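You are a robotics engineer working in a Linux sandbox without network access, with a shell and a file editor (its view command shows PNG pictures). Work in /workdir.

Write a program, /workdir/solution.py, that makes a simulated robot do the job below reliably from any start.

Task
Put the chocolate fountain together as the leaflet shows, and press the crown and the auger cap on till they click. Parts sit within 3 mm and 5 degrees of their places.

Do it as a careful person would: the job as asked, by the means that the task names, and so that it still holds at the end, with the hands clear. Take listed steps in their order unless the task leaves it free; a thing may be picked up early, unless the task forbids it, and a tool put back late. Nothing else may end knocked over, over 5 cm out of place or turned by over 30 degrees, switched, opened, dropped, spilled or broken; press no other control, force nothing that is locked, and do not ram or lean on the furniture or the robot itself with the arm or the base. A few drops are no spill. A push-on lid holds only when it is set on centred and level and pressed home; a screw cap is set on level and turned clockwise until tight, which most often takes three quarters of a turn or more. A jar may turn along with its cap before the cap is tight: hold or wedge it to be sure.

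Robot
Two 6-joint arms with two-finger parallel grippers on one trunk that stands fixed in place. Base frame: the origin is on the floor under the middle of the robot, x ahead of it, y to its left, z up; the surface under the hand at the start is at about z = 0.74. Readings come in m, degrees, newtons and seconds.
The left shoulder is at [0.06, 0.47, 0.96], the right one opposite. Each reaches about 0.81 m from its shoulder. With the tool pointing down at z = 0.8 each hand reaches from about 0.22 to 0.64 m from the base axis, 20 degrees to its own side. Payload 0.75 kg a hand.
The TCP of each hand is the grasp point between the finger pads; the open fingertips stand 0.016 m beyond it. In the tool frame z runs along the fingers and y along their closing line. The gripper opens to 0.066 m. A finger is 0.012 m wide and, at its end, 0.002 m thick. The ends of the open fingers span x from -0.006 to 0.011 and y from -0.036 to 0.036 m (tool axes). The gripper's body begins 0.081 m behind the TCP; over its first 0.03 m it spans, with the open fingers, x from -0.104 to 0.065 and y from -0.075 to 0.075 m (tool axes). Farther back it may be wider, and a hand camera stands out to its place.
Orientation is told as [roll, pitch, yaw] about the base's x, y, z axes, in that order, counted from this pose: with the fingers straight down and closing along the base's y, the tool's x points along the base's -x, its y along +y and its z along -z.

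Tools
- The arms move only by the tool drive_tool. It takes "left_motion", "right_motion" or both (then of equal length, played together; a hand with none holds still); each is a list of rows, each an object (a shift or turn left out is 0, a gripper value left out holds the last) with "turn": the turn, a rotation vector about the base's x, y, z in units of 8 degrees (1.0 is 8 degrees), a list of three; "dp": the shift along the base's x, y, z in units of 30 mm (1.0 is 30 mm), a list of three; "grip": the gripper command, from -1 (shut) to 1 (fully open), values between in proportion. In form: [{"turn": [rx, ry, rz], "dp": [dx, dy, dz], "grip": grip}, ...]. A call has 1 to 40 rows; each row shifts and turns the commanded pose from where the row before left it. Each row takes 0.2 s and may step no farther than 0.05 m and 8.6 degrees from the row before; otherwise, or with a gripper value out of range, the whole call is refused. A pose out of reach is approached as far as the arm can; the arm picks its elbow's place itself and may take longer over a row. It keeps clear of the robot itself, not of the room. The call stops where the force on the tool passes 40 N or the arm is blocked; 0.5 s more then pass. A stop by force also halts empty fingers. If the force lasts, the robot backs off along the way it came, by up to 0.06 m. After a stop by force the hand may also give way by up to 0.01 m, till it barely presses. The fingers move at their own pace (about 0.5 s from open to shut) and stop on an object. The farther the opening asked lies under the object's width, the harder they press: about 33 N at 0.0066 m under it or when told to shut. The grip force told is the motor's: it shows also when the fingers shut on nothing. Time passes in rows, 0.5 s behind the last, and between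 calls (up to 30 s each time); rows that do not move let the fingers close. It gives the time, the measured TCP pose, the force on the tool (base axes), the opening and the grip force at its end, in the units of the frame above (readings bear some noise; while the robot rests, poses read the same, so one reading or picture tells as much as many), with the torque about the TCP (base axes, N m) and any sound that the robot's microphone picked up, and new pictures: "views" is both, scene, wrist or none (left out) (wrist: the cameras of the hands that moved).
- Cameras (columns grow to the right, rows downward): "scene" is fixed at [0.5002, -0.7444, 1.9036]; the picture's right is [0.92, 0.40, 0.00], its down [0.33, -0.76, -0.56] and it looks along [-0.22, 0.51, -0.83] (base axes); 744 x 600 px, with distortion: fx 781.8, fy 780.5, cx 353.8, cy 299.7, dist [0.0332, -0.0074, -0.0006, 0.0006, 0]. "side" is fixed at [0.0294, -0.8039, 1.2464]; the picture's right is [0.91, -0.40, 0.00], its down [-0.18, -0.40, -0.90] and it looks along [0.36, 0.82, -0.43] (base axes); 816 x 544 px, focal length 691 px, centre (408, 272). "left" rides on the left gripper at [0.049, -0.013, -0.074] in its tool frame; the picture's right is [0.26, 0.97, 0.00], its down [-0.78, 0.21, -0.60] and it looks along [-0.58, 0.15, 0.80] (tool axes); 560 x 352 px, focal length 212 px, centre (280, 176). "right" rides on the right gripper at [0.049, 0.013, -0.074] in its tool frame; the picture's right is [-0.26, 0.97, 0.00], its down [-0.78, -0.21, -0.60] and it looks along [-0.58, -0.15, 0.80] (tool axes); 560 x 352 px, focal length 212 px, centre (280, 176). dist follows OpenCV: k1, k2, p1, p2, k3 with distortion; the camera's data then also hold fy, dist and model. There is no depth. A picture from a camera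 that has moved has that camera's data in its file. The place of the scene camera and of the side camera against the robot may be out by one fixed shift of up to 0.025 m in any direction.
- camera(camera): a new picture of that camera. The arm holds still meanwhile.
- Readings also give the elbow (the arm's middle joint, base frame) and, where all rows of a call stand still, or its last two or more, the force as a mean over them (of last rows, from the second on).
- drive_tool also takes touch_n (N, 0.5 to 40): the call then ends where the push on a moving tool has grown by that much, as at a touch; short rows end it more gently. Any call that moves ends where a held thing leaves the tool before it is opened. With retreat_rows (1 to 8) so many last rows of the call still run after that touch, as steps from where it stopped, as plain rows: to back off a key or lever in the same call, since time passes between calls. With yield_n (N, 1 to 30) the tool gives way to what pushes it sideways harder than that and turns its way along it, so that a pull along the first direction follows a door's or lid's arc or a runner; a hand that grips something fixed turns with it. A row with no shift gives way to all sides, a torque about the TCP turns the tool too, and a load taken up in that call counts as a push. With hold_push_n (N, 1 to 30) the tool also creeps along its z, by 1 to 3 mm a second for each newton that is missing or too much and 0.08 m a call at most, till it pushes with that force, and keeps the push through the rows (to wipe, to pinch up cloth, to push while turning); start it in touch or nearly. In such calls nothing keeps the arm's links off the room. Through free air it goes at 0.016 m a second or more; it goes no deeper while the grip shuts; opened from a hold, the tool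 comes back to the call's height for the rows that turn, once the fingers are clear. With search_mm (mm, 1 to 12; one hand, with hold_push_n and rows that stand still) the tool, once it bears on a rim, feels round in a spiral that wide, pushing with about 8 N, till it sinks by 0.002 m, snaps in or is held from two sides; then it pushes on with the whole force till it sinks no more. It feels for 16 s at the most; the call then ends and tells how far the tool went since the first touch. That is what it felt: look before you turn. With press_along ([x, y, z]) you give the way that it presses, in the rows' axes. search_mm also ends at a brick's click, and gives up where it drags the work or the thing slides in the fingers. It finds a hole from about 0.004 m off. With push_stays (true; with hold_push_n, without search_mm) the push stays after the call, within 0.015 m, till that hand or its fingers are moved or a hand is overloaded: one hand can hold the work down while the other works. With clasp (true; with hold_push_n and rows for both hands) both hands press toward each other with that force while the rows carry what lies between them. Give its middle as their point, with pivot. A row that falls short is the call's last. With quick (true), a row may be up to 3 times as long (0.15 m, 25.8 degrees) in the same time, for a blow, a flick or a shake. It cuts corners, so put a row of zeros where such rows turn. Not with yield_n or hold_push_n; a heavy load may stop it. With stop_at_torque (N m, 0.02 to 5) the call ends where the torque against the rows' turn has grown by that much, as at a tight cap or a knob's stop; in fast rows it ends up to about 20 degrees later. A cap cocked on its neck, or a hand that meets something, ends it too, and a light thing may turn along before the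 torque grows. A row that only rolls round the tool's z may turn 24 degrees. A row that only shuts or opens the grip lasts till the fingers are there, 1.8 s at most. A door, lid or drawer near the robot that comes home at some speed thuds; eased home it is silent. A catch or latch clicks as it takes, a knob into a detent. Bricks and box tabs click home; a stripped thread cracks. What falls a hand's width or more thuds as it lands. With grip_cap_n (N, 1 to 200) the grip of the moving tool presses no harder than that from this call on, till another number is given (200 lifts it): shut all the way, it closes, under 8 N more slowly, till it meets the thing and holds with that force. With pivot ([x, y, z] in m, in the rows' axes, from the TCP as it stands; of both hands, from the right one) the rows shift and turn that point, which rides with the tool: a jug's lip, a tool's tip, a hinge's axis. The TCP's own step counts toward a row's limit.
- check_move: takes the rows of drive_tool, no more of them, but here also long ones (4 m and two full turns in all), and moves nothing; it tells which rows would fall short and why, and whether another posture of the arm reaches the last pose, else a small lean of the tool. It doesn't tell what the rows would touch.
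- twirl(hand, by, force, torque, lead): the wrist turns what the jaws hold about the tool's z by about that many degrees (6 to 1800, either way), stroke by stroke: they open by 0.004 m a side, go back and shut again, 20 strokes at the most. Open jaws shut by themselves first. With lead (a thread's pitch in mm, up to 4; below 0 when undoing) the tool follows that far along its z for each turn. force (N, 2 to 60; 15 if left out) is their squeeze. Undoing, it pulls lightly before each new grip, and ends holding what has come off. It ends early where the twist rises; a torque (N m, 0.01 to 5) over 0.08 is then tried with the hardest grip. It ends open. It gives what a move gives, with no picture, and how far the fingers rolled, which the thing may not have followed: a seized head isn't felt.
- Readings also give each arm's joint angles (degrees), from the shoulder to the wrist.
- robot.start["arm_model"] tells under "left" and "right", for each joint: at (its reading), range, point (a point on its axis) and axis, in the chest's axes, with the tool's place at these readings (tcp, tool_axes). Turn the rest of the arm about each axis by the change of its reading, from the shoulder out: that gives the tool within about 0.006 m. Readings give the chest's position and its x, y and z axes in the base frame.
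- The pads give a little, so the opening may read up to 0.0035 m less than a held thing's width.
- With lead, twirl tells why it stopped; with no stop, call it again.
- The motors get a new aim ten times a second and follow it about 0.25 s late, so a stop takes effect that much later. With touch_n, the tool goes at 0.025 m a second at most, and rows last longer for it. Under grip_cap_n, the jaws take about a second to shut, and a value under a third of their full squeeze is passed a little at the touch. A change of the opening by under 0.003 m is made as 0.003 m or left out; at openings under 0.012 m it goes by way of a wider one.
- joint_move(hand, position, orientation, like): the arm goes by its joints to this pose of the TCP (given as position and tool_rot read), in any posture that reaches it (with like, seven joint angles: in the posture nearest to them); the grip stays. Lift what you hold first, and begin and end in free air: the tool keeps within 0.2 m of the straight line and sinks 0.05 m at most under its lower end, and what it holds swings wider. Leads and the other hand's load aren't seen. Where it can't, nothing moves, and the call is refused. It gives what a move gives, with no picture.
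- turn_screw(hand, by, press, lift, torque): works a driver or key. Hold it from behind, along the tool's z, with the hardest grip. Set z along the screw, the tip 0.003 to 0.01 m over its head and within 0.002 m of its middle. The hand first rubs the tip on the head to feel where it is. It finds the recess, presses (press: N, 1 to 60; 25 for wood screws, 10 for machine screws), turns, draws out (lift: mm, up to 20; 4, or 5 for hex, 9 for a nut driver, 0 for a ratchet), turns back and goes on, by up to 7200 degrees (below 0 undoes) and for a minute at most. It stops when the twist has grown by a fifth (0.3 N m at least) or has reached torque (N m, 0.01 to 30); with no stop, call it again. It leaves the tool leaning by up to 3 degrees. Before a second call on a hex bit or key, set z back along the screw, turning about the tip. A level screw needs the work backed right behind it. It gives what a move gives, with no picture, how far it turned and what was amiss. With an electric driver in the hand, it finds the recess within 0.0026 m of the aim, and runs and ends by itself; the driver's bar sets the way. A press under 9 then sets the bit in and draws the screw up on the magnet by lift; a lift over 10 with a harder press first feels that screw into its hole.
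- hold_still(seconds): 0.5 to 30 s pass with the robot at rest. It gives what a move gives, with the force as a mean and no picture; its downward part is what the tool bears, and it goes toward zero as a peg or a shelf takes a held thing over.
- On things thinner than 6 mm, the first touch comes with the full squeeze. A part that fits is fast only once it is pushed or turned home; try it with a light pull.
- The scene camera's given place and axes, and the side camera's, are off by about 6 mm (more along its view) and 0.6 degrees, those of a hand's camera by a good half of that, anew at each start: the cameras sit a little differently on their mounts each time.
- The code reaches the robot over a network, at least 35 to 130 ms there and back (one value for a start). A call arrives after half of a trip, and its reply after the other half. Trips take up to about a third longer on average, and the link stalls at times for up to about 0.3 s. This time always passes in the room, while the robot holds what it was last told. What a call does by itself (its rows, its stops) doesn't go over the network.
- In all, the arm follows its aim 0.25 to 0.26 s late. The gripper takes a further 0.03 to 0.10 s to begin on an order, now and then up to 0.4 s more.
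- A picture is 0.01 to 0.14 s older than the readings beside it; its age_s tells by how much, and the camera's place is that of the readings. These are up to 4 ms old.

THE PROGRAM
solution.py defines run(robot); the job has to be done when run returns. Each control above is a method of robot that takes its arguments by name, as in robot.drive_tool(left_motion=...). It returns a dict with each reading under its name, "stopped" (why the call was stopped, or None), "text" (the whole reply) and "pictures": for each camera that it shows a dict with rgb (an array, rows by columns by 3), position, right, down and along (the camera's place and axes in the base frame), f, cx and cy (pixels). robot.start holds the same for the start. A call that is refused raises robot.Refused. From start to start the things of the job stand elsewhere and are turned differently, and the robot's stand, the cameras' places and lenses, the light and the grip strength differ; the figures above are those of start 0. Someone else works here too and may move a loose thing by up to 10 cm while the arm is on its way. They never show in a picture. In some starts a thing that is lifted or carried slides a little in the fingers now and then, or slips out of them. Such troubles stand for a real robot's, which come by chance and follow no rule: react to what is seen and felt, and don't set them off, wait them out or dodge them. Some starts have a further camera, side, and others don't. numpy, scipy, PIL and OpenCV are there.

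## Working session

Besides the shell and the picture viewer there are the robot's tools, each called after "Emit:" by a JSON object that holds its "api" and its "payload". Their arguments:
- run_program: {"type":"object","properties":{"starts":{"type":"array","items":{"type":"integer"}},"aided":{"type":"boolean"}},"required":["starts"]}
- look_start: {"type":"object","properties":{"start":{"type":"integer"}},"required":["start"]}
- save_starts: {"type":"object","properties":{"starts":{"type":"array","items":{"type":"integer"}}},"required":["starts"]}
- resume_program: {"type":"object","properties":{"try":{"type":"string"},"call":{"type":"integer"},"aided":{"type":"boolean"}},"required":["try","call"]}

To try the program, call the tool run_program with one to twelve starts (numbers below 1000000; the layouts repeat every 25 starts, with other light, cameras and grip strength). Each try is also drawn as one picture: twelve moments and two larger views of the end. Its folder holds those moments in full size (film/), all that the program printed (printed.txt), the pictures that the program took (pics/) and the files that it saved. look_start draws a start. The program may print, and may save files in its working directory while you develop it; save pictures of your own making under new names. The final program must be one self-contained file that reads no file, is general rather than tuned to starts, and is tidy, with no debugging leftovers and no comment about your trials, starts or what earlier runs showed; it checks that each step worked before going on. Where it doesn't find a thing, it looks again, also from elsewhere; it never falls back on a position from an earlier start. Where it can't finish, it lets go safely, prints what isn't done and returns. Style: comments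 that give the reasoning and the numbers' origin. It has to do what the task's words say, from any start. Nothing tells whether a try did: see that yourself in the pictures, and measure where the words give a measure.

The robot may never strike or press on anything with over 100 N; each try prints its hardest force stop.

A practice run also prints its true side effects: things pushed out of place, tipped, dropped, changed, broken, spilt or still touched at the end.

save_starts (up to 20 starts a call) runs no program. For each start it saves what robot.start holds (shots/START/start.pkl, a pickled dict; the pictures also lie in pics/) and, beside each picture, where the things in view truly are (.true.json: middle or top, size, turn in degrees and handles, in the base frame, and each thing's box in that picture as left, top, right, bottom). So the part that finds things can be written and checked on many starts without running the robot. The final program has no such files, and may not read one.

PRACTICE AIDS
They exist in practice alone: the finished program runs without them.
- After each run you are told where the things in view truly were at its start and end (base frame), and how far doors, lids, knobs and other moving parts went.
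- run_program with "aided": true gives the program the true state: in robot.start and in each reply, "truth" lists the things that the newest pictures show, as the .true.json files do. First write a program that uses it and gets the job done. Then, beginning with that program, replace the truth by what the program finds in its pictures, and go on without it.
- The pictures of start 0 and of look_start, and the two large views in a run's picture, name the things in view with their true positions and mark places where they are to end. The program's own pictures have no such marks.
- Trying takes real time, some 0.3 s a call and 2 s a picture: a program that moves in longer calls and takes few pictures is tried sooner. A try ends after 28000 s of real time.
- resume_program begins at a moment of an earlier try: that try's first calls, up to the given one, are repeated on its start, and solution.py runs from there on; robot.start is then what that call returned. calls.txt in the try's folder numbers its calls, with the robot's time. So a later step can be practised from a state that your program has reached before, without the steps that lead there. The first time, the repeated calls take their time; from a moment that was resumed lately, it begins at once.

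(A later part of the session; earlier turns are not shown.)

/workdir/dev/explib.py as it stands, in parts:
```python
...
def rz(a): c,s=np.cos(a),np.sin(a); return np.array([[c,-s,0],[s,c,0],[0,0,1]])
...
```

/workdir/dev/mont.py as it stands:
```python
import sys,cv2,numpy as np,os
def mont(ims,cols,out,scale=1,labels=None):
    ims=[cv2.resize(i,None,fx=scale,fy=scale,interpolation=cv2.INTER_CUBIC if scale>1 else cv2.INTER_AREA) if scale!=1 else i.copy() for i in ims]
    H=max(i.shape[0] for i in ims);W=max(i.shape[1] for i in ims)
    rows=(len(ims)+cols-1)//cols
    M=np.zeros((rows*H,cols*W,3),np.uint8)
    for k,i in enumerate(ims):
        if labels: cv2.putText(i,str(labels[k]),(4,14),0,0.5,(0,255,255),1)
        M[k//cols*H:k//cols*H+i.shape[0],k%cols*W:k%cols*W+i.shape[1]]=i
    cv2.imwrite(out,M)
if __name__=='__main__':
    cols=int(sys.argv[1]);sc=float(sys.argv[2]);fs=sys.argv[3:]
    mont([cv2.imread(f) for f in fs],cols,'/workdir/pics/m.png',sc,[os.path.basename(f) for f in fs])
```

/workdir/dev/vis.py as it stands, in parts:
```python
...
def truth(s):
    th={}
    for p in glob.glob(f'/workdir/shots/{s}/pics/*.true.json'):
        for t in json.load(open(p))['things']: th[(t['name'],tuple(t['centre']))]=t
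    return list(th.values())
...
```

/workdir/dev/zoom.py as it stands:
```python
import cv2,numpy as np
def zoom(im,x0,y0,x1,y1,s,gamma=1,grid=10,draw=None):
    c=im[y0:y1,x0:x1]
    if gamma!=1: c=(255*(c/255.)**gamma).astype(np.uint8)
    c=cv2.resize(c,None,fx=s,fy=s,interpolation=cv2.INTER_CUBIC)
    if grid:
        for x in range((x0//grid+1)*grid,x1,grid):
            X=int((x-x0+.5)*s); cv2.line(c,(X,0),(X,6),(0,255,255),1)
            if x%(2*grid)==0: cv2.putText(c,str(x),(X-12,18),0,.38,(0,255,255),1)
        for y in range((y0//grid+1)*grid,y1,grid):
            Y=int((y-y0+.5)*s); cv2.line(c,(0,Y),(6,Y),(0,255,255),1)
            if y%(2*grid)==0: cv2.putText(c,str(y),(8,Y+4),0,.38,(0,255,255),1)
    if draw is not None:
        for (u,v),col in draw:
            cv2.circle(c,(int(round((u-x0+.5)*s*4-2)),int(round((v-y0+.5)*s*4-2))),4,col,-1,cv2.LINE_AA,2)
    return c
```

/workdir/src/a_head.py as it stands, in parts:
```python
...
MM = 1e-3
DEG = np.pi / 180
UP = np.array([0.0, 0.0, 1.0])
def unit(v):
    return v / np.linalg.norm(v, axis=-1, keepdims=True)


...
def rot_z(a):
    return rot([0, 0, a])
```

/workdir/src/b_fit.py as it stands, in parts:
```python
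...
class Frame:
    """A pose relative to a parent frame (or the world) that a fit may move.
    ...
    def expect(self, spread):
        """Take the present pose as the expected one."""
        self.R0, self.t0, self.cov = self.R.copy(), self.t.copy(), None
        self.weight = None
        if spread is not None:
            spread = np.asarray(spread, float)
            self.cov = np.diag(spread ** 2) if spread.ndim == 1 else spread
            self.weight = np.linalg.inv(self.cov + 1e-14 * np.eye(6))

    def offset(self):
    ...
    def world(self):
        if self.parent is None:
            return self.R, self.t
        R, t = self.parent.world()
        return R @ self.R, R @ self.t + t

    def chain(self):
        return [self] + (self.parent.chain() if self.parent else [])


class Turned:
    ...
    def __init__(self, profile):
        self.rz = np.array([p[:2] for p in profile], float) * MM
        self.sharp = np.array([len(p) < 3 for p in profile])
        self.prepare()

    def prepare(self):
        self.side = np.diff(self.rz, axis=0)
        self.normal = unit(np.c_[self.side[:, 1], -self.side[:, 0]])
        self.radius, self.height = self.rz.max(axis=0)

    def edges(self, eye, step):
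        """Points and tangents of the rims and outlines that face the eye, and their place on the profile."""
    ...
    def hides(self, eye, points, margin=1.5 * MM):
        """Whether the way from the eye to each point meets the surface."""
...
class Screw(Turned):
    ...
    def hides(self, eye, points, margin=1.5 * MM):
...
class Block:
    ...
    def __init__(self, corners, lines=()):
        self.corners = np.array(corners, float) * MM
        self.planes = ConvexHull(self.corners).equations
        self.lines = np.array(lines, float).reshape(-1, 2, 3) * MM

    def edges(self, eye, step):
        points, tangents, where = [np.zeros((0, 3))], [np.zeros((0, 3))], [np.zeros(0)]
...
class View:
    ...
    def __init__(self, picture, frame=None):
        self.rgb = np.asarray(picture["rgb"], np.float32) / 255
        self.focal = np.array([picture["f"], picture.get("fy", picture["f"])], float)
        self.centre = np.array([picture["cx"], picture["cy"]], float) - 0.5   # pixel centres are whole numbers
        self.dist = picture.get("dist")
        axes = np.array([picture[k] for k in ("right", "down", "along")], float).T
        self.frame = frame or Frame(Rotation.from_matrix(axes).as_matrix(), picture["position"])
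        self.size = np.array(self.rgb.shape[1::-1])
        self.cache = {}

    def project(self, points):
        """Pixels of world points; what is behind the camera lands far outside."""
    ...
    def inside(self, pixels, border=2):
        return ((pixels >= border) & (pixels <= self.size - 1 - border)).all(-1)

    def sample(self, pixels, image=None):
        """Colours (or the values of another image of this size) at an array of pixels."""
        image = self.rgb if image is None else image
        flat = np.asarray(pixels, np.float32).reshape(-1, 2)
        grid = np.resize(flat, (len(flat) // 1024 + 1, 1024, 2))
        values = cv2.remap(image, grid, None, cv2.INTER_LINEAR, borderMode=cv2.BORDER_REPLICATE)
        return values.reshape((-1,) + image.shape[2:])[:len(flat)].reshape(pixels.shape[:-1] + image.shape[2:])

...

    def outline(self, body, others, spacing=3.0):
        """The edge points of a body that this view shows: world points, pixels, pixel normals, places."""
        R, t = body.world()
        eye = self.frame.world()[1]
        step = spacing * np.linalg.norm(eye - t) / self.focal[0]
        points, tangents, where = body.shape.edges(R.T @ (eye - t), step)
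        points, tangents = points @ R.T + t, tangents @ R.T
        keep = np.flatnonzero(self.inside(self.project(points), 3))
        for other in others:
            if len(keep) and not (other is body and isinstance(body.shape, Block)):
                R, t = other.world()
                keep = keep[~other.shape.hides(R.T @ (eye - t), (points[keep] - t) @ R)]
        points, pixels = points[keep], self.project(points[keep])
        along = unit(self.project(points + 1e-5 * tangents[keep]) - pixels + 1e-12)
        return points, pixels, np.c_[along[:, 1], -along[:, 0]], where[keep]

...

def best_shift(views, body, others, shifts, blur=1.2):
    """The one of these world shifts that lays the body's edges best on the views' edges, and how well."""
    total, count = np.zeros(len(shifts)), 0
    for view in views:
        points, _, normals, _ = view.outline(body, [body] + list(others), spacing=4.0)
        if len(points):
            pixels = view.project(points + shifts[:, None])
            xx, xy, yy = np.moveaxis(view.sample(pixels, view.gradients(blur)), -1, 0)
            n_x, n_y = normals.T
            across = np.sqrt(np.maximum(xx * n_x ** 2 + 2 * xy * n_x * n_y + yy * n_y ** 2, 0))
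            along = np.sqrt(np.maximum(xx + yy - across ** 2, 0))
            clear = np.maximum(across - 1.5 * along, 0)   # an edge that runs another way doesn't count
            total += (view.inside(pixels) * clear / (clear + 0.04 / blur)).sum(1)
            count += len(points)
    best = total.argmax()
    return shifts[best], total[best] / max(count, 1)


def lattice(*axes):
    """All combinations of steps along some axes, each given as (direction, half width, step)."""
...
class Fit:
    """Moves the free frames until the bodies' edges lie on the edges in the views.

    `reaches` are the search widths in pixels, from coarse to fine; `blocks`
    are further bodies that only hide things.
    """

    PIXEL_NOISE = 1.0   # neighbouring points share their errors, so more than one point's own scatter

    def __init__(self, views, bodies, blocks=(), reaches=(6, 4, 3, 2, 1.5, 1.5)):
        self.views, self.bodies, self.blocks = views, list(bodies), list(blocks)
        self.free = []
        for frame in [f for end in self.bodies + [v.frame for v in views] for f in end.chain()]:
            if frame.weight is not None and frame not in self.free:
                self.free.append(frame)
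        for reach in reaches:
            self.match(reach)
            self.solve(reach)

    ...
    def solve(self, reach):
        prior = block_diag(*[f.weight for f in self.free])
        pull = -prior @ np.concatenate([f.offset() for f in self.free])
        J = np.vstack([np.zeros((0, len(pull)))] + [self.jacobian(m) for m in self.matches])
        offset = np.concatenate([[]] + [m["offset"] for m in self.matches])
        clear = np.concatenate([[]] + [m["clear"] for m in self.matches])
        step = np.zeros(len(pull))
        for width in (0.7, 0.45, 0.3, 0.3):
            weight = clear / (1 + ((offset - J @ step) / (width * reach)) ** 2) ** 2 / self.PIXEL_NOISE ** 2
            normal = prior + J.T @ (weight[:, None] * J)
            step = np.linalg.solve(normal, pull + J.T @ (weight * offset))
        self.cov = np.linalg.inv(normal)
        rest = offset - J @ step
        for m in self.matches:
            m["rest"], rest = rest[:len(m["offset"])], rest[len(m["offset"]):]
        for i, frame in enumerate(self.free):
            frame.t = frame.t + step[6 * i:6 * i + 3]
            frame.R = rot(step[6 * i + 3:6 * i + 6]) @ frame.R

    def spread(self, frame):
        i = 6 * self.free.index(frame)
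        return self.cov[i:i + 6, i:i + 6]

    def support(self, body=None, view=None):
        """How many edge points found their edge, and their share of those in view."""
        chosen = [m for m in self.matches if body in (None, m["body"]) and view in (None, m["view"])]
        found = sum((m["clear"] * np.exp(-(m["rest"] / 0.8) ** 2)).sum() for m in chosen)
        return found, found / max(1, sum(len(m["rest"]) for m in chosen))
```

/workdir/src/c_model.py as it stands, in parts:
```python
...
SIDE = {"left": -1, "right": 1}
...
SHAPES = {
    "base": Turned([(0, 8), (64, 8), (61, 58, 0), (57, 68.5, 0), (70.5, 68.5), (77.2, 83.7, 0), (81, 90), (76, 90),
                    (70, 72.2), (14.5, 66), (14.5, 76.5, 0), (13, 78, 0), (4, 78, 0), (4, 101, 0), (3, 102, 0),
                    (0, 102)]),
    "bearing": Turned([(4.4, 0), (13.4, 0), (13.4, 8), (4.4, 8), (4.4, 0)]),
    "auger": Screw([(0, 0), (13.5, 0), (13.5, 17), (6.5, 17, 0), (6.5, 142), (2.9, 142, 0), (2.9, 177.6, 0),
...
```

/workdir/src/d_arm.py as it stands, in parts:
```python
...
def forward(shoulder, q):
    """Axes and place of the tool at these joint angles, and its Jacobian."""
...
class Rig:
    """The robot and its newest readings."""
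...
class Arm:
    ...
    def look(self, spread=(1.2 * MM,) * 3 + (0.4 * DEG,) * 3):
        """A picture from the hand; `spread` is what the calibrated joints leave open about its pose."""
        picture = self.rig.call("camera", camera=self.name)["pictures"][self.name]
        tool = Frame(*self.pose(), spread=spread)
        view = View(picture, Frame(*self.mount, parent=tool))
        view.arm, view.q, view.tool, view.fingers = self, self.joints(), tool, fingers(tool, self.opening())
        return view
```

Emit:
{"api": "run_program", "payload": {"starts": [0,1,2], "aided": true}}

```text
start 0: the program ran to its end; ended at 34 s after 32 calls; force stops 0; side effects: none; picture: runs/008_start0/film.png
truly, at the start (base frame, m): fountain base middle [0.361, 0.009, 0.791], turned -85.0 degrees; auger bearing middle [0.425, 0.183, 0.744], turned -55.0 degrees; fountain auger middle [0.359, 0.187, 0.829], turned -58.0 degrees; fountain tower middle [0.26, 0.336, 0.824], turned -78.0 degrees; large tier middle [0.405, -0.159, 0.755], turned -95.0 degrees; tier spacer middle [0.275, 0.191, 0.746], turned -179.0 degrees; medium tier middle [0.299, -0.335, 0.755], turned 154.0 degrees; tier spacer middle [0.301, -0.122, 0.746], turned -16.0 degrees; small tier middle [0.367, 0.342, 0.755], turned -112.0 degrees; fountain crown middle [0.426, -0.359, 0.751], turned 56.0 degrees; auger cap middle [0.405, -0.273, 0.75], turned -161.0 degrees; leaflet middle [0.576, 0.215, 0.873], turned 90.0 degrees; leaflet middle [0.584, -0.21, 0.873], turned -90.0 degrees
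truly, at the end (base frame, m): fountain base middle [0.361, 0.009, 0.791], turned -85.0 degrees; auger bearing middle [0.425, 0.183, 0.744], turned -55.0 degrees; fountain auger middle [0.359, 0.187, 0.829], turned -58.0 degrees; fountain tower middle [0.26, 0.336, 0.824], turned -78.0 degrees; large tier middle [0.405, -0.159, 0.755], turned -95.0 degrees; tier spacer middle [0.275, 0.191, 0.746], turned -179.0 degrees; medium tier middle [0.299, -0.335, 0.755], turned 154.0 degrees; tier spacer middle [0.301, -0.122, 0.746], turned -16.0 degrees; small tier middle [0.367, 0.342, 0.755], turned -112.0 degrees; fountain crown middle [0.426, -0.359, 0.751], turned 56.0 degrees; auger cap middle [0.405, -0.273, 0.75], turned -161.0 degrees; carousel post middle [0.464, -0.501, 0.819], turned -90.0 degrees; carousel spindle middle [0.464, -0.57, 0.832], turned -90.0 degrees; carousel candle middle [0.516, -0.501, 0.778], turned -90.0 degrees; carousel post middle [0.464, -0.639, 0.819], turned -90.0 degrees; carousel candle middle [0.516, -0.547, 0.778], turned -90.0 degrees
[0.1 0.9 0. ][-1.   0.1 -1.1][0.3 0.5 0.6][-1.2 -0.8 -0.6][ 0.2 -0.2  0.8][-2.9  0.4  0.9][1.2 0.1 2.2]
[-0.3  0.4 -0.5][-0.7 -0.8  0.5][ 0.8  0.  -0.4][ 0.3 -0.9 -0.4][ 1.2 -0.2  1.7][ 0.3 -1.1 -1. ][ 2.2  0.3 -0.2]

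start 1: the program ran to its end; ended at 35 s after 32 calls; force stops 0; side effects: none; picture: runs/008_start1/film.png
truly, at the start (base frame, m): fountain base middle [0.459, -0.06, 0.791], turned -92.0 degrees; auger bearing middle [0.338, -0.167, 0.744], turned 102.0 degrees; fountain auger middle [0.5, 0.133, 0.829], turned -60.0 degrees; fountain tower middle [0.38, 0.084, 0.824], turned 166.0 degrees; large tier middle [0.495, -0.235, 0.755], turned -90.0 degrees; tier spacer middle [0.426, 0.183, 0.746], turned 27.0 degrees; medium tier middle [0.367, -0.309, 0.755], turned 68.0 degrees; tier spacer middle [0.338, -0.433, 0.746], turned -22.0 degrees; small tier middle [0.346, 0.279, 0.755], turned -115.0 degrees; fountain crown middle [0.506, -0.394, 0.751], turned -172.0 degrees; auger cap middle [0.329, 0.118, 0.75], turned -90.0 degrees; leaflet middle [0.669, -0.285, 0.873], turned -90.0 degrees
truly, at the end (base frame, m): fountain base middle [0.459, -0.06, 0.791], turned -92.0 degrees; auger bearing middle [0.338, -0.167, 0.744], turned 102.0 degrees; fountain auger middle [0.5, 0.133, 0.829], turned -60.0 degrees; fountain tower middle [0.38, 0.084, 0.824], turned 166.0 degrees; large tier middle [0.495, -0.235, 0.755], turned -90.0 degrees; tier spacer middle [0.426, 0.183, 0.746], turned 27.0 degrees; medium tier middle [0.367, -0.309, 0.755], turned 68.0 degrees; tier spacer middle [0.338, -0.433, 0.746], turned -22.0 degrees; small tier middle [0.346, 0.279, 0.755], turned -115.0 degrees; fountain crown middle [0.506, -0.394, 0.751], turned -172.0 degrees; auger cap middle [0.329, 0.118, 0.75], turned -90.0 degrees; carousel post middle [0.564, -0.551, 0.819], turned -90.0 degrees; carousel spindle middle [0.564, -0.62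, 0.832], turned -90.0 degrees
[ 0.   0.2 -0.7][-1.3  1.6 -2.6][ 0.5 -1.9  1.5][-1.2 -0.9  2.3][-0.3 -2.8  2.7][-1.   2.5 -1. ][ 0.5 -2.6  3.5]
[-0.2 -0.2  0.2][ 0.8  0.6 -2.4][-1.7 -0.2  0.5][-1.4 -0.4  1.8][ 0.5 -1.6  2. ][ 0.1 -1.6  0.1][1.8 0.2 2.4]

start 2: the program ran to its end; ended at 33 s after 32 calls; force stops 0; side effects: none; picture: runs/008_start2/film.png
truly, at the start (base frame, m): fountain base middle [0.385, 0.0, 0.791], turned -90.0 degrees; auger bearing middle [0.43, 0.258, 0.744], turned 86.0 degrees; fountain auger middle [0.388, 0.139, 0.829], turned -92.0 degrees; fountain tower middle [0.357, 0.376, 0.824], turned 171.0 degrees; large tier middle [0.409, -0.182, 0.755], turned -87.0 degrees; tier spacer middle [0.259, -0.042, 0.746], turned -67.0 degrees; medium tier middle [0.264, -0.263, 0.755], turned -112.0 degrees; tier spacer middle [0.253, -0.14, 0.746], turned -48.0 degrees; small tier middle [0.303, 0.203, 0.755], turned 14.0 degrees; fountain crown middle [0.432, -0.315, 0.751], turned 41.0 degrees; auger cap middle [0.331, -0.413, 0.75], turned 176.0 degrees; leaflet middle [0.595, -0.22, 0.873], turned -90.0 degrees; carousel post middle [0.464, -0.501, 0.819], turned -90.0 degrees; leaflet middle [0.576, 0.215, 0.873], turned 90.0 degrees; carousel spindle middle [0.464, -0.57, 0.832], turned -90.0 degrees; carousel candle middle [0.516, -0.501, 0.778], turned -90.0 degrees
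truly, at the end (base frame, m): fountain base middle [0.385, 0.0, 0.791], turned -90.0 degrees; auger bearing middle [0.43, 0.258, 0.744], turned 86.0 degrees; fountain auger middle [0.388, 0.139, 0.829], turned -92.0 degrees; fountain tower middle [0.357, 0.376, 0.824], turned 171.0 degrees; large tier middle [0.409, -0.182, 0.755], turned -87.0 degrees; tier spacer middle [0.259, -0.042, 0.746], turned -67.0 degrees; medium tier middle [0.264, -0.263, 0.755], turned -112.0 degrees; tier spacer middle [0.253, -0.14, 0.746], turned -48.0 degrees; small tier middle [0.303, 0.203, 0.755], turned 14.0 degrees; fountain crown middle [0.432, -0.315, 0.751], turned 41.0 degrees; auger cap middle [0.331, -0.413, 0.75], turned 176.0 degrees; carousel post middle [0.464, -0.501, 0.819], turned -90.0 degrees; carousel spindle middle [0.464, -0.57, 0.832], turned -90.0 degrees; carousel candle middle [0.516, -0.501, 0.778], turned -90.0 degrees; carousel post middle [0.464, -0.639, 0.819], turned -90.0 degrees; carousel candle middle [0.516, -0.547, 0.778], turned -90.0 degrees
[-0.2 -1.   0.9][ 0.4 -0.9 -1.1][ 0.5  0.5 -0.4][0.2 0.8 1.7][1.1 0.5 0.3][-0.1  0.8 -0.9][-0.2  1.6 -0.2]
[ 0.2 -0.   0.1][-0.6 -0.3 -1.3][0.5 0.2 0. ][-0.  -2.1  0.5][-0.7  1.3  1.1][-0.  -0.9 -1. ][-1.6 -0.4 -1.8]
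```

```bash
cd /workdir/dev; python mont.py 4 0.9 $(ls ../runs/008_start1/pics/*_left.png | tail -7) $(ls ../runs/008_start1/pics/*_right.png)
```

```text
(no output)
```

View /workdir/pics/m.png

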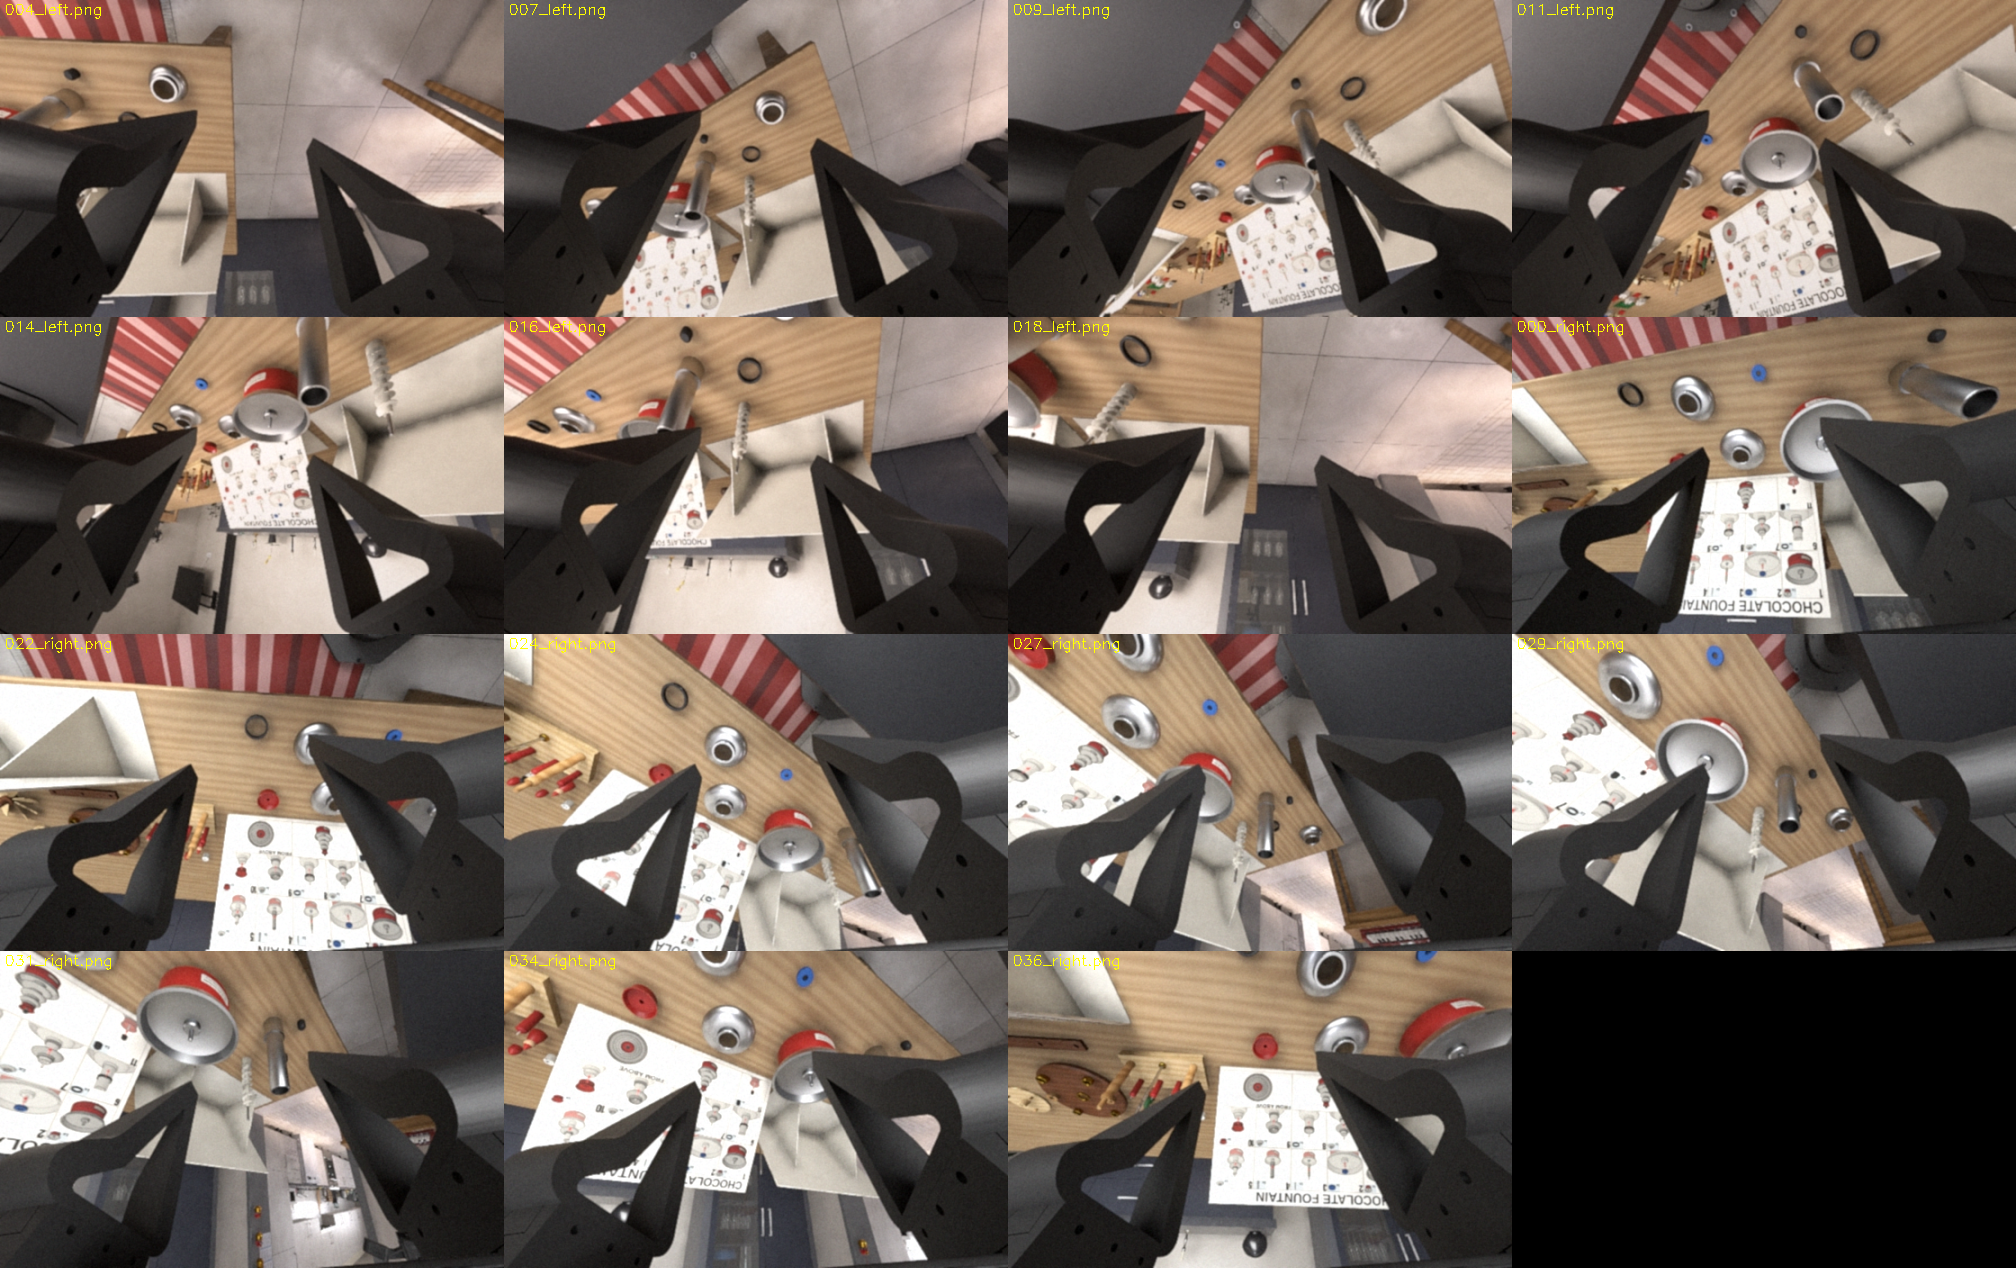

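```bash
cd /workdir; python - <<'E'
s=open('src/b_fit.py').read()
s=s.replace('''        self.radius, self.height = self.rz.max(axis=0)
''','''        self.radius, self.height = self.rz.max(axis=0)
        self.middle, self.bound = self.height / 2 * UP, np.hypot(self.radius, self.height / 2)
''')
s=s.replace('''        self.sharp = np.array([len(p) < 3 for p in profile])
        self.prepare()

    def prepare(self):
''','''        self.sharp = np.array([len(p) < 3 for p in profile])
''')
s=s.replace('''        self.planes = ConvexHull(self.corners).equations
''','''        self.planes = ConvexHull(self.corners).equations
        self.middle = self.corners.mean(0)
        self.bound = np.linalg.norm(self.corners - self.middle, axis=1).max()
''')
s=s.replace('''        self.cache = {}

    def project''','''        self.fingers, self.cache = [], {}

    def project''')
s=s.replace('''        keep = np.flatnonzero(self.inside(self.project(points), 3))
        for other in others:
            if len(keep) and not (other is body and isinstance(body.shape, Block)):
                R, t = other.world()
                keep = keep[~other.shape.hides(R.T @ (eye - t), (points[keep] - t) @ R)]
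        points, pixels = points[keep], self.project(points[keep])
''','''        keep = self.inside(self.project(points), 3)
        others = [other for other in others if other is not body or isinstance(body.shape, Turned)]
        keep[keep] = self.clear(points[keep], others)
        points, pixels = points[keep], self.project(points[keep])
''')
s=s.replace('''    def outline(self, body''','''    def clear(self, points, bodies=()):
        """Which of these points neither the bodies nor the camera's own fingers hide."""
        eye = self.frame.world()[1]
        rays, seen = unit(points - eye), np.ones(len(points), bool)
        for body in self.fingers + list(bodies):
            R, t = body.world()
            middle = t + R @ body.shape.middle - eye
            near = seen & (middle @ middle - (rays @ middle) ** 2 < (body.shape.bound + MM) ** 2)
            if near.any():
                seen[near] = ~body.shape.hides(R.T @ (eye - t), (points[near] - t) @ R)
        return seen

    def outline(self, body''')
s=s.replace('''    are further bodies that only hide things.
''','''    are further bodies that only hide things.  `tied` names frames that err
    together, with their joint covariance.
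''')
s=s.replace('''reaches=(6, 4, 3, 2, 1.5, 1.5)):
        self.views, self.bodies, self.blocks = views, list(bodies), list(blocks)
        self.free = []
        for frame in [f for end in self.bodies + [v.frame for v in views] for f in end.chain()]:
            if frame.weight is not None and frame not in self.free:
                self.free.append(frame)
''','''reaches=(6, 4, 3, 2, 1.5, 1.5), tied=((), np.eye(0))):
        self.views, self.bodies, self.blocks = views, list(bodies), list(blocks)
        self.free, spreads = list(tied[0]), [tied[1]]
        for frame in [f for end in self.bodies + [v.frame for v in views] for f in end.chain()]:
            if frame.cov is not None and frame not in self.free:
                self.free.append(frame)
                spreads.append(frame.cov)
        self.prior = np.linalg.inv(block_diag(*spreads))
''')
s=s.replace('''        prior = block_diag(*[f.weight for f in self.free])
        pull = -prior @''','''        pull = -self.prior @''').replace('normal = prior + J.T','normal = self.prior + J.T')
s=s.replace('''        self.weight = None
''','').replace('''            self.weight = np.linalg.inv(self.cov + 1e-14 * np.eye(6))
''','')
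s=s.replace('''def best_shift(views, body, others, shifts, blur=1.2):''','''def best_shift(views, body, others, shifts, blur=1.2):''')
open('src/b_fit.py','w').write(s)
E
cat > src/e_see.py <<'E'
# ---------------------------------------------------------------------------
# Finding the parts on the table
# ---------------------------------------------------------------------------

TABLE = 0.74
WOOD, PLAIN, DARK, RED, BLUE = range(5)

# What is seen round a standing part: (colour, radius, height) of some rings, in mm.
MARKS = {
    "base": [(PLAIN, 40, 70), (PLAIN, 72, 85), (RED, 45, 30)],
    "bearing": [(BLUE, 9, 8), (WOOD, 22, 0)],
    "auger": [(PLAIN, 6, 8), (PLAIN, 6, 30), (PLAIN, 6, 70), (PLAIN, 4, 130), (WOOD, 24, 0)],
    "tower": [(PLAIN, 10, 70), (PLAIN, 10, 100), (PLAIN, 10, 130), (PLAIN, 12, 160), (WOOD, 36, 0)],
    "large tier": [(PLAIN, 28, 15), (PLAIN, 45, 15), (WOOD, 66, 0)],
    "medium tier": [(PLAIN, 28, 15), (PLAIN, 37, 15), (WOOD, 56, 0)],
    "small tier": [(PLAIN, 21, 30), (PLAIN, 28, 15), (WOOD, 46, 0)],
    "spacer": [(DARK, 21, 8), (WOOD, 5, 0), (WOOD, 33, 0)],
    "crown": [(RED, 12, 15), (RED, 22, 15), (WOOD, 40, 0)],
    "cap": [(DARK, 3, 8), (DARK, 3, 15), (WOOD, 20, 0)],
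}
ON_TABLE = [5 * MM, 5 * MM, 0.02 * MM, 0.01 * DEG, 0.01 * DEG, 0.01 * DEG]


def ramp(value, low, high):
    return np.clip((value - low) / (high - low), 0, 1)


def colours(view):
    """For each pixel how much it looks like each colour, and last whether the fingers leave it free."""
    if "colours" not in view.cache:
        logs = np.log(cv2.GaussianBlur(view.rgb, (0, 0), 0.7) + 0.04)
        # Ratios of the channels hardly change with the light; the wood's own show the camera's cast.
        warm, pale, level = logs[..., 0] - logs[..., 1], logs[..., 1] - logs[..., 2], logs.mean(2)
        woody = (warm > 0.08) & (warm < 0.45) & (pale > 0.17) & (pale < 0.6)
        usual = [np.median(a[woody]) if woody.mean() > 0.02 else b for a, b in ((warm, .21), (pale, .3), (level, -.6))]
        warm, pale, level = warm - usual[0], pale - usual[1], level - usual[2]
        other = ramp(np.hypot(warm, pale), 0.1, 0.24)
        red, blue = ramp(warm - pale, 0.35, 0.7), ramp(-warm - pale, 0.8, 1.2)
        dark = ramp(-level, 0.35, 0.8) * (1 - red) * (1 - blue)
        columns, rows = np.meshgrid(*[np.arange(2, n, 4) for n in view.size])
        R, eye = view.frame.world()
        rays = np.c_[(np.c_[columns.ravel(), rows.ravel()] - view.centre) / view.focal, np.ones(rows.size)]
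        free = cv2.erode(view.clear(eye + rays @ R.T).reshape(rows.shape).astype(np.float32), None)
        view.cache["colours"] = np.dstack([1 - other, other * (1 - red) * (1 - blue), dark * other, red, blue,
                                           cv2.resize(free, tuple(view.size))]).astype(np.float32)
    return view.cache["colours"]


class Chart:
    """Top-down maps of the colours that the views see at some heights over a stretch of the table."""

    CELL = 2.5 * MM

    def __init__(self, views, low, high):
        self.views, self.layers = views, {}
        self.grid = np.stack(np.meshgrid(*[np.arange(a, b, self.CELL) for a, b in zip(low, high)], indexing="ij"), -1)

    def layer(self, height):
        if height not in self.layers:
            points = np.dstack([self.grid, np.full(self.grid.shape[:2], TABLE + height * MM)])
            total, weights = 0, 1e-2
            for view in self.views:
                pixels, way = view.project(points), points - view.frame.world()[1]
                seen = view.sample(pixels, colours(view)[..., :3]), view.sample(pixels, colours(view)[..., 3:])
                # Near and steep views show the most and are hidden the least.
                weight = seen[1][..., 2] * view.inside(pixels) * way[..., 2] ** 2 / (way ** 2).sum(-1) ** 2
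                total, weights = total + weight[..., None] * np.dstack(seen), weights + weight
            self.layers[height] = (total / weights[..., None]).astype(np.float32)
        return self.layers[height]

    def candidates(self, name, count):
        """The places whose colours suit the part best, each with a score from 0 to 1."""
        score = 1.0
        for colour, radius, height in MARKS[name]:
            steps = np.arange(-int(radius * MM / self.CELL) - 2, int(radius * MM / self.CELL) + 3)
            ring = np.exp(-(np.hypot(*np.meshgrid(steps, steps)) - radius * MM / self.CELL) ** 2)
            score = score * np.maximum(cv2.filter2D(self.layer(height)[..., colour], -1, ring / ring.sum()), 0)
        score = score ** (1 / len(MARKS[name]))
        found = []
        while len(found) < count and score.max() > 0.15:
            place = self.grid.reshape(-1, 2)[score.argmax()]
            found.append((np.r_[place, TABLE], score.max()))
            score = score * (np.linalg.norm(self.grid - place, axis=-1) > 1.2 * SHAPES[name].radius + 5 * MM)
        return found


def standing(name, place, spread=ON_TABLE):
    """A frame for a part that stands on the table; only the auger's turn about its axis shows."""
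    body = Frame(t=place, shape=SHAPES[name], spread=np.r_[spread[:5], 0.5 if name == "auger" else spread[5]])
    body.name = name
    return body


def facing(views, body, count):
    """The views that show a body largest."""
    def worth(view):
        points = body.t + np.outer([0.1, 0.5, 0.9], UP * body.shape.height)
        share = (view.inside(view.project(points)) & view.clear(points)).mean()
        return share / np.linalg.norm(points[1] - view.frame.world()[1]) ** 2
    return sorted((view for view in views if worth(view) > 0), key=worth, reverse=True)[:count]


def align(views, body, others, shifts, blur=1.2):
    """Shift a body, and turn it if it is the auger, to where its edges fit best.  Gives how well."""
    start, tried = body.R, []
    for turn in np.arange(0, 360, 60 if isinstance(body.shape, Screw) else 360) * DEG:
        body.R = start @ rot_z(turn)
        tried.append((*best_shift(views, body, others, shifts, blur), body.R))
    shift, score, body.R = max(tried, key=lambda t: t[1])
    body.t, body.R0 = body.t + shift, body.R0 @ start.T @ body.R
    return score


def across(half, step):
    return lattice(([1, 0, 0], half, step), ([0, 1, 0], half, step))


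def sightings(chart, name, others, count=4):
    """Where the chart's views may show this part standing: bodies with a `merit`, the best first."""
    found = []
    for place, colour in chart.candidates(name, count):
        body = standing(name, place)
        views = facing(chart.views, body, 5)
        half = 4 * MM + 0.2 * body.shape.radius
        body.edges, body.colour = align(views, body, others, across(half, 1.5 * MM)), colour
        body.merit = body.edges * colour
        found.append(body)
    return sorted(found, key=lambda body: -body.merit)


def apart(a, b):
    """The gap between two parts on the table."""
    return np.linalg.norm((a.t - b.t)[:2]) - a.shape.radius - b.shape.radius


def calibrate(views, bodies, reaches):
    """Fit the bodies to all views at once, and take the joints' offsets from where the hands then are."""
    arms = list({view.arm: 0 for view in views})
    # The wrist's joints read up to some degrees off, the large ones some tenths.
    doubt = np.diag(np.tile(np.radians([0.5, 0.6, 0.6, 1.5, 1.5, 2.5]) ** 2, len(arms)))
    H = np.zeros((6 * len(views), 6 * len(arms)))
    for i, view in enumerate(views):
        j = arms.index(view.arm)
        view.tool.R0, view.tool.t0, H[6 * i:6 * i + 6, 6 * j:6 * j + 6] = forward(view.arm.shoulder, view.read)
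    cov = H @ doubt @ H.T + np.diag(np.tile([0.7 * MM] * 3 + [0.25 * DEG] * 3, len(views)) ** 2)
    fit = Fit(views, bodies, reaches=reaches, tied=([view.tool for view in views], cov))
    offsets = doubt @ H.T @ np.linalg.solve(cov, np.concatenate([view.tool.offset() for view in views]))
    for arm, offset in zip(arms, offsets.reshape(-1, 6)):
        arm.offset = offset
    for view in views:
        view.tool.R0, view.tool.t0, _ = forward(view.arm.shoulder, view.read + view.arm.offset)
    return fit


WORK_AREA = (0.15, -0.62), (0.66, 0.56)   # as far as the hands can work


def find_base(views):
    """Find the base and, by it, the joints' offsets."""
    chart, best = Chart(views, *WORK_AREA), None
    for place, colour in chart.candidates("base", 3):
        base = standing("base", place)
        merit = colour * align(facing(views, base, 8), base, [], across(30 * MM, 3 * MM), blur=3.0)
        if best is None or merit > best[0]:
            best = merit, base
    if best is None:
        return None
    base = best[1]
    base.expect(ON_TABLE)
    for view in facing(views, base, len(views)):
        R = view.frame.world()[0]
        distance = np.linalg.norm(base.t - view.tool.t)
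        shift, score = best_shift([view], base, [], distance * lattice((R[:, 0], 0.07, 0.005), (R[:, 1], 0.07, 0.005)))
        view.tool.t = view.tool.t - shift * (score > 0.2)
    return base if calibrate(views, [base], (6, 5, 4, 3, 2, 2)).support()[1] > 0.3 else None


def find_parts(views, names, known, low=WORK_AREA[0], high=WORK_AREA[1]):
    """The named parts as far as the views show them; no two get the same place."""
    chart, wanted, found = Chart(views, low, high), list(names), []
    seen = [body for name in set(names) for body in sightings(chart, name, known, 3 + names.count(name))]
    for body in sorted(seen, key=lambda body: -body.merit):
        if body.name in wanted and body.merit > 0.12 and all(apart(body, b) > -8 * MM for b in found + known):
            wanted.remove(body.name)
            body.expect(np.sqrt(np.diag(body.cov)))
            found.append(body)
    return found


E
sed -i 's/view.arm, view.q, view.tool, view.fingers = self, self.joints(), tool, fingers(tool, self.opening())/view.arm, view.tool, view.fingers = self, tool, fingers(tool, self.opening())\n        view.read = self.joints() - self.offset/' src/d_arm.py
cat >> dev/vis.py <<'E'
NAME={'fountain base':'base','auger bearing':'bearing','fountain auger':'auger','fountain tower':'tower','tier spacer':'spacer','fountain crown':'crown','auger cap':'cap'}
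def unpack(r):
    r=dict(r)
    if r.get('pictures'): r['pictures']={k:dict(p,rgb=cv2.imdecode(p['rgb'],1)) for k,p in r['pictures'].items()}
    return r
class Replay:
    """stands in for the robot: returns the logged replies"""
    Refused=RuntimeError
    def __init__(s,name):
        s.dir=sorted(glob.glob(f'/workdir/runs/{name}'))[-1]; s.L=pickle.load(open(s.dir+'/log.pkl','rb')); s.start=unpack(s.L[0][2]); s.i=0; s.n=int(s.dir.split('start')[1])
    def __getattr__(s,n):
        def f(**k):
            s.i+=1
            if s.i>=len(s.L) or s.L[s.i][0]!=n: raise StopIteration(f'replay diverged at {s.i}: {n}')
            return unpack(s.L[s.i][2])
        return f
def logged_views(rp,rig,first=0,last=9999):
    V=[]
    for i,(n,k,r) in enumerate(rp.L):
        if i>last: break
        if n=='camera' and i>=first and k['camera'] in SIDE:
            rp.i=i-1; V.append(rig.arms[k['camera']=='right'].look()); V[-1].i=i
        else: rig.reading.update({a:b for a,b in r.items() if a!='pictures'})
    return V
def true_parts(n): return [(NAME.get(t['name'],t['name']),np.array(t['centre'][:2])) for t in truth(n%25) if NAME.get(t['name'],t['name']) in SHAPES]
E
cat > dev/det1.py <<'E'
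from vis import *
import time
ORDER=['bearing','auger','tower','large tier','spacer','medium tier','spacer','small tier','crown','cap']
for name in sys.argv[1:]:
    rp=Replay(name); rig=Rig(rp); V=logged_views(rp,rig); t0=time.time(); T=true_parts(rp.n)
    base=find_base(V); t1=time.time()
    if base is None: print(name,'NO BASE'); continue
    o1=[a.offset/DEG for a in rig.arms]
    P=find_parts(V,ORDER,[base]); t2=time.time()
    f=calibrate(V,[base]+P,(3,2,1.5))
    def err(b): return min(np.linalg.norm(b.t[:2]-c) for n,c in T if n==b.name)*1e3
    print(name,len(P),'t %.1f %.1f %.1f'%(t1-t0,t2-t1,time.time()-t2),'base %.1f'%err(base),' '.join('%s %.1f(%.2f %.2f %.2f)'%(b.name[:3],err(b),b.colour,b.edges,f.support(b)[1]) for b in P))
    print('    ',np.round(o1,1).ravel(),np.round([a.offset/DEG for a in rig.arms],1).ravel())
E
cd dev; python det1.py 008_start0 008_start1 008_start2
```

```text
008_start0 9 t 1.6 1.9 0.4 base 0.9 cro 1.4(0.94 0.49 0.66) lar 0.4(0.90 0.49 0.67) med 0.9(0.95 0.46 0.67) sma 2.0(0.90 0.47 0.70) cap 0.9(0.76 0.52 0.54) spa 0.9(0.61 0.60 0.71) spa 1.6(0.59 0.60 0.60) bea 1.1(0.67 0.40 0.68) aug 817.4(0.94 0.13 0.13)
     [ 0.6 -0.  -0.3 -1.6  0.9  1.  -0.2 -0.5  0.3  0.8 -0.6  2.5] [ 0.9 -0.4  0.2 -1.8  0.6  1.4 -0.2 -0.5  0.3  0.8 -0.8  2.3]
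008_start1 NO BASE
008_start2 8 t 1.5 2.0 0.4 base 0.3 med 1.0(0.92 0.57 0.83) sma 0.8(0.86 0.58 0.82) cro 0.9(0.94 0.53 0.77) bea 0.9(0.83 0.60 0.77) lar 1.0(0.89 0.54 0.78) spa 0.7(0.64 0.66 0.74) spa 0.9(0.68 0.60 0.76) cap 2.3(0.71 0.58 0.71)
     [ 0.5  0.2 -0.4 -1.1  0.8  0.3  0.3  0.2 -0.3 -0.9  0.1 -1.4] [ 0.6  0.  -0.2 -1.2  0.8  0.4  0.4  0.3 -0.4 -0.9  0.1 -1.4]
```

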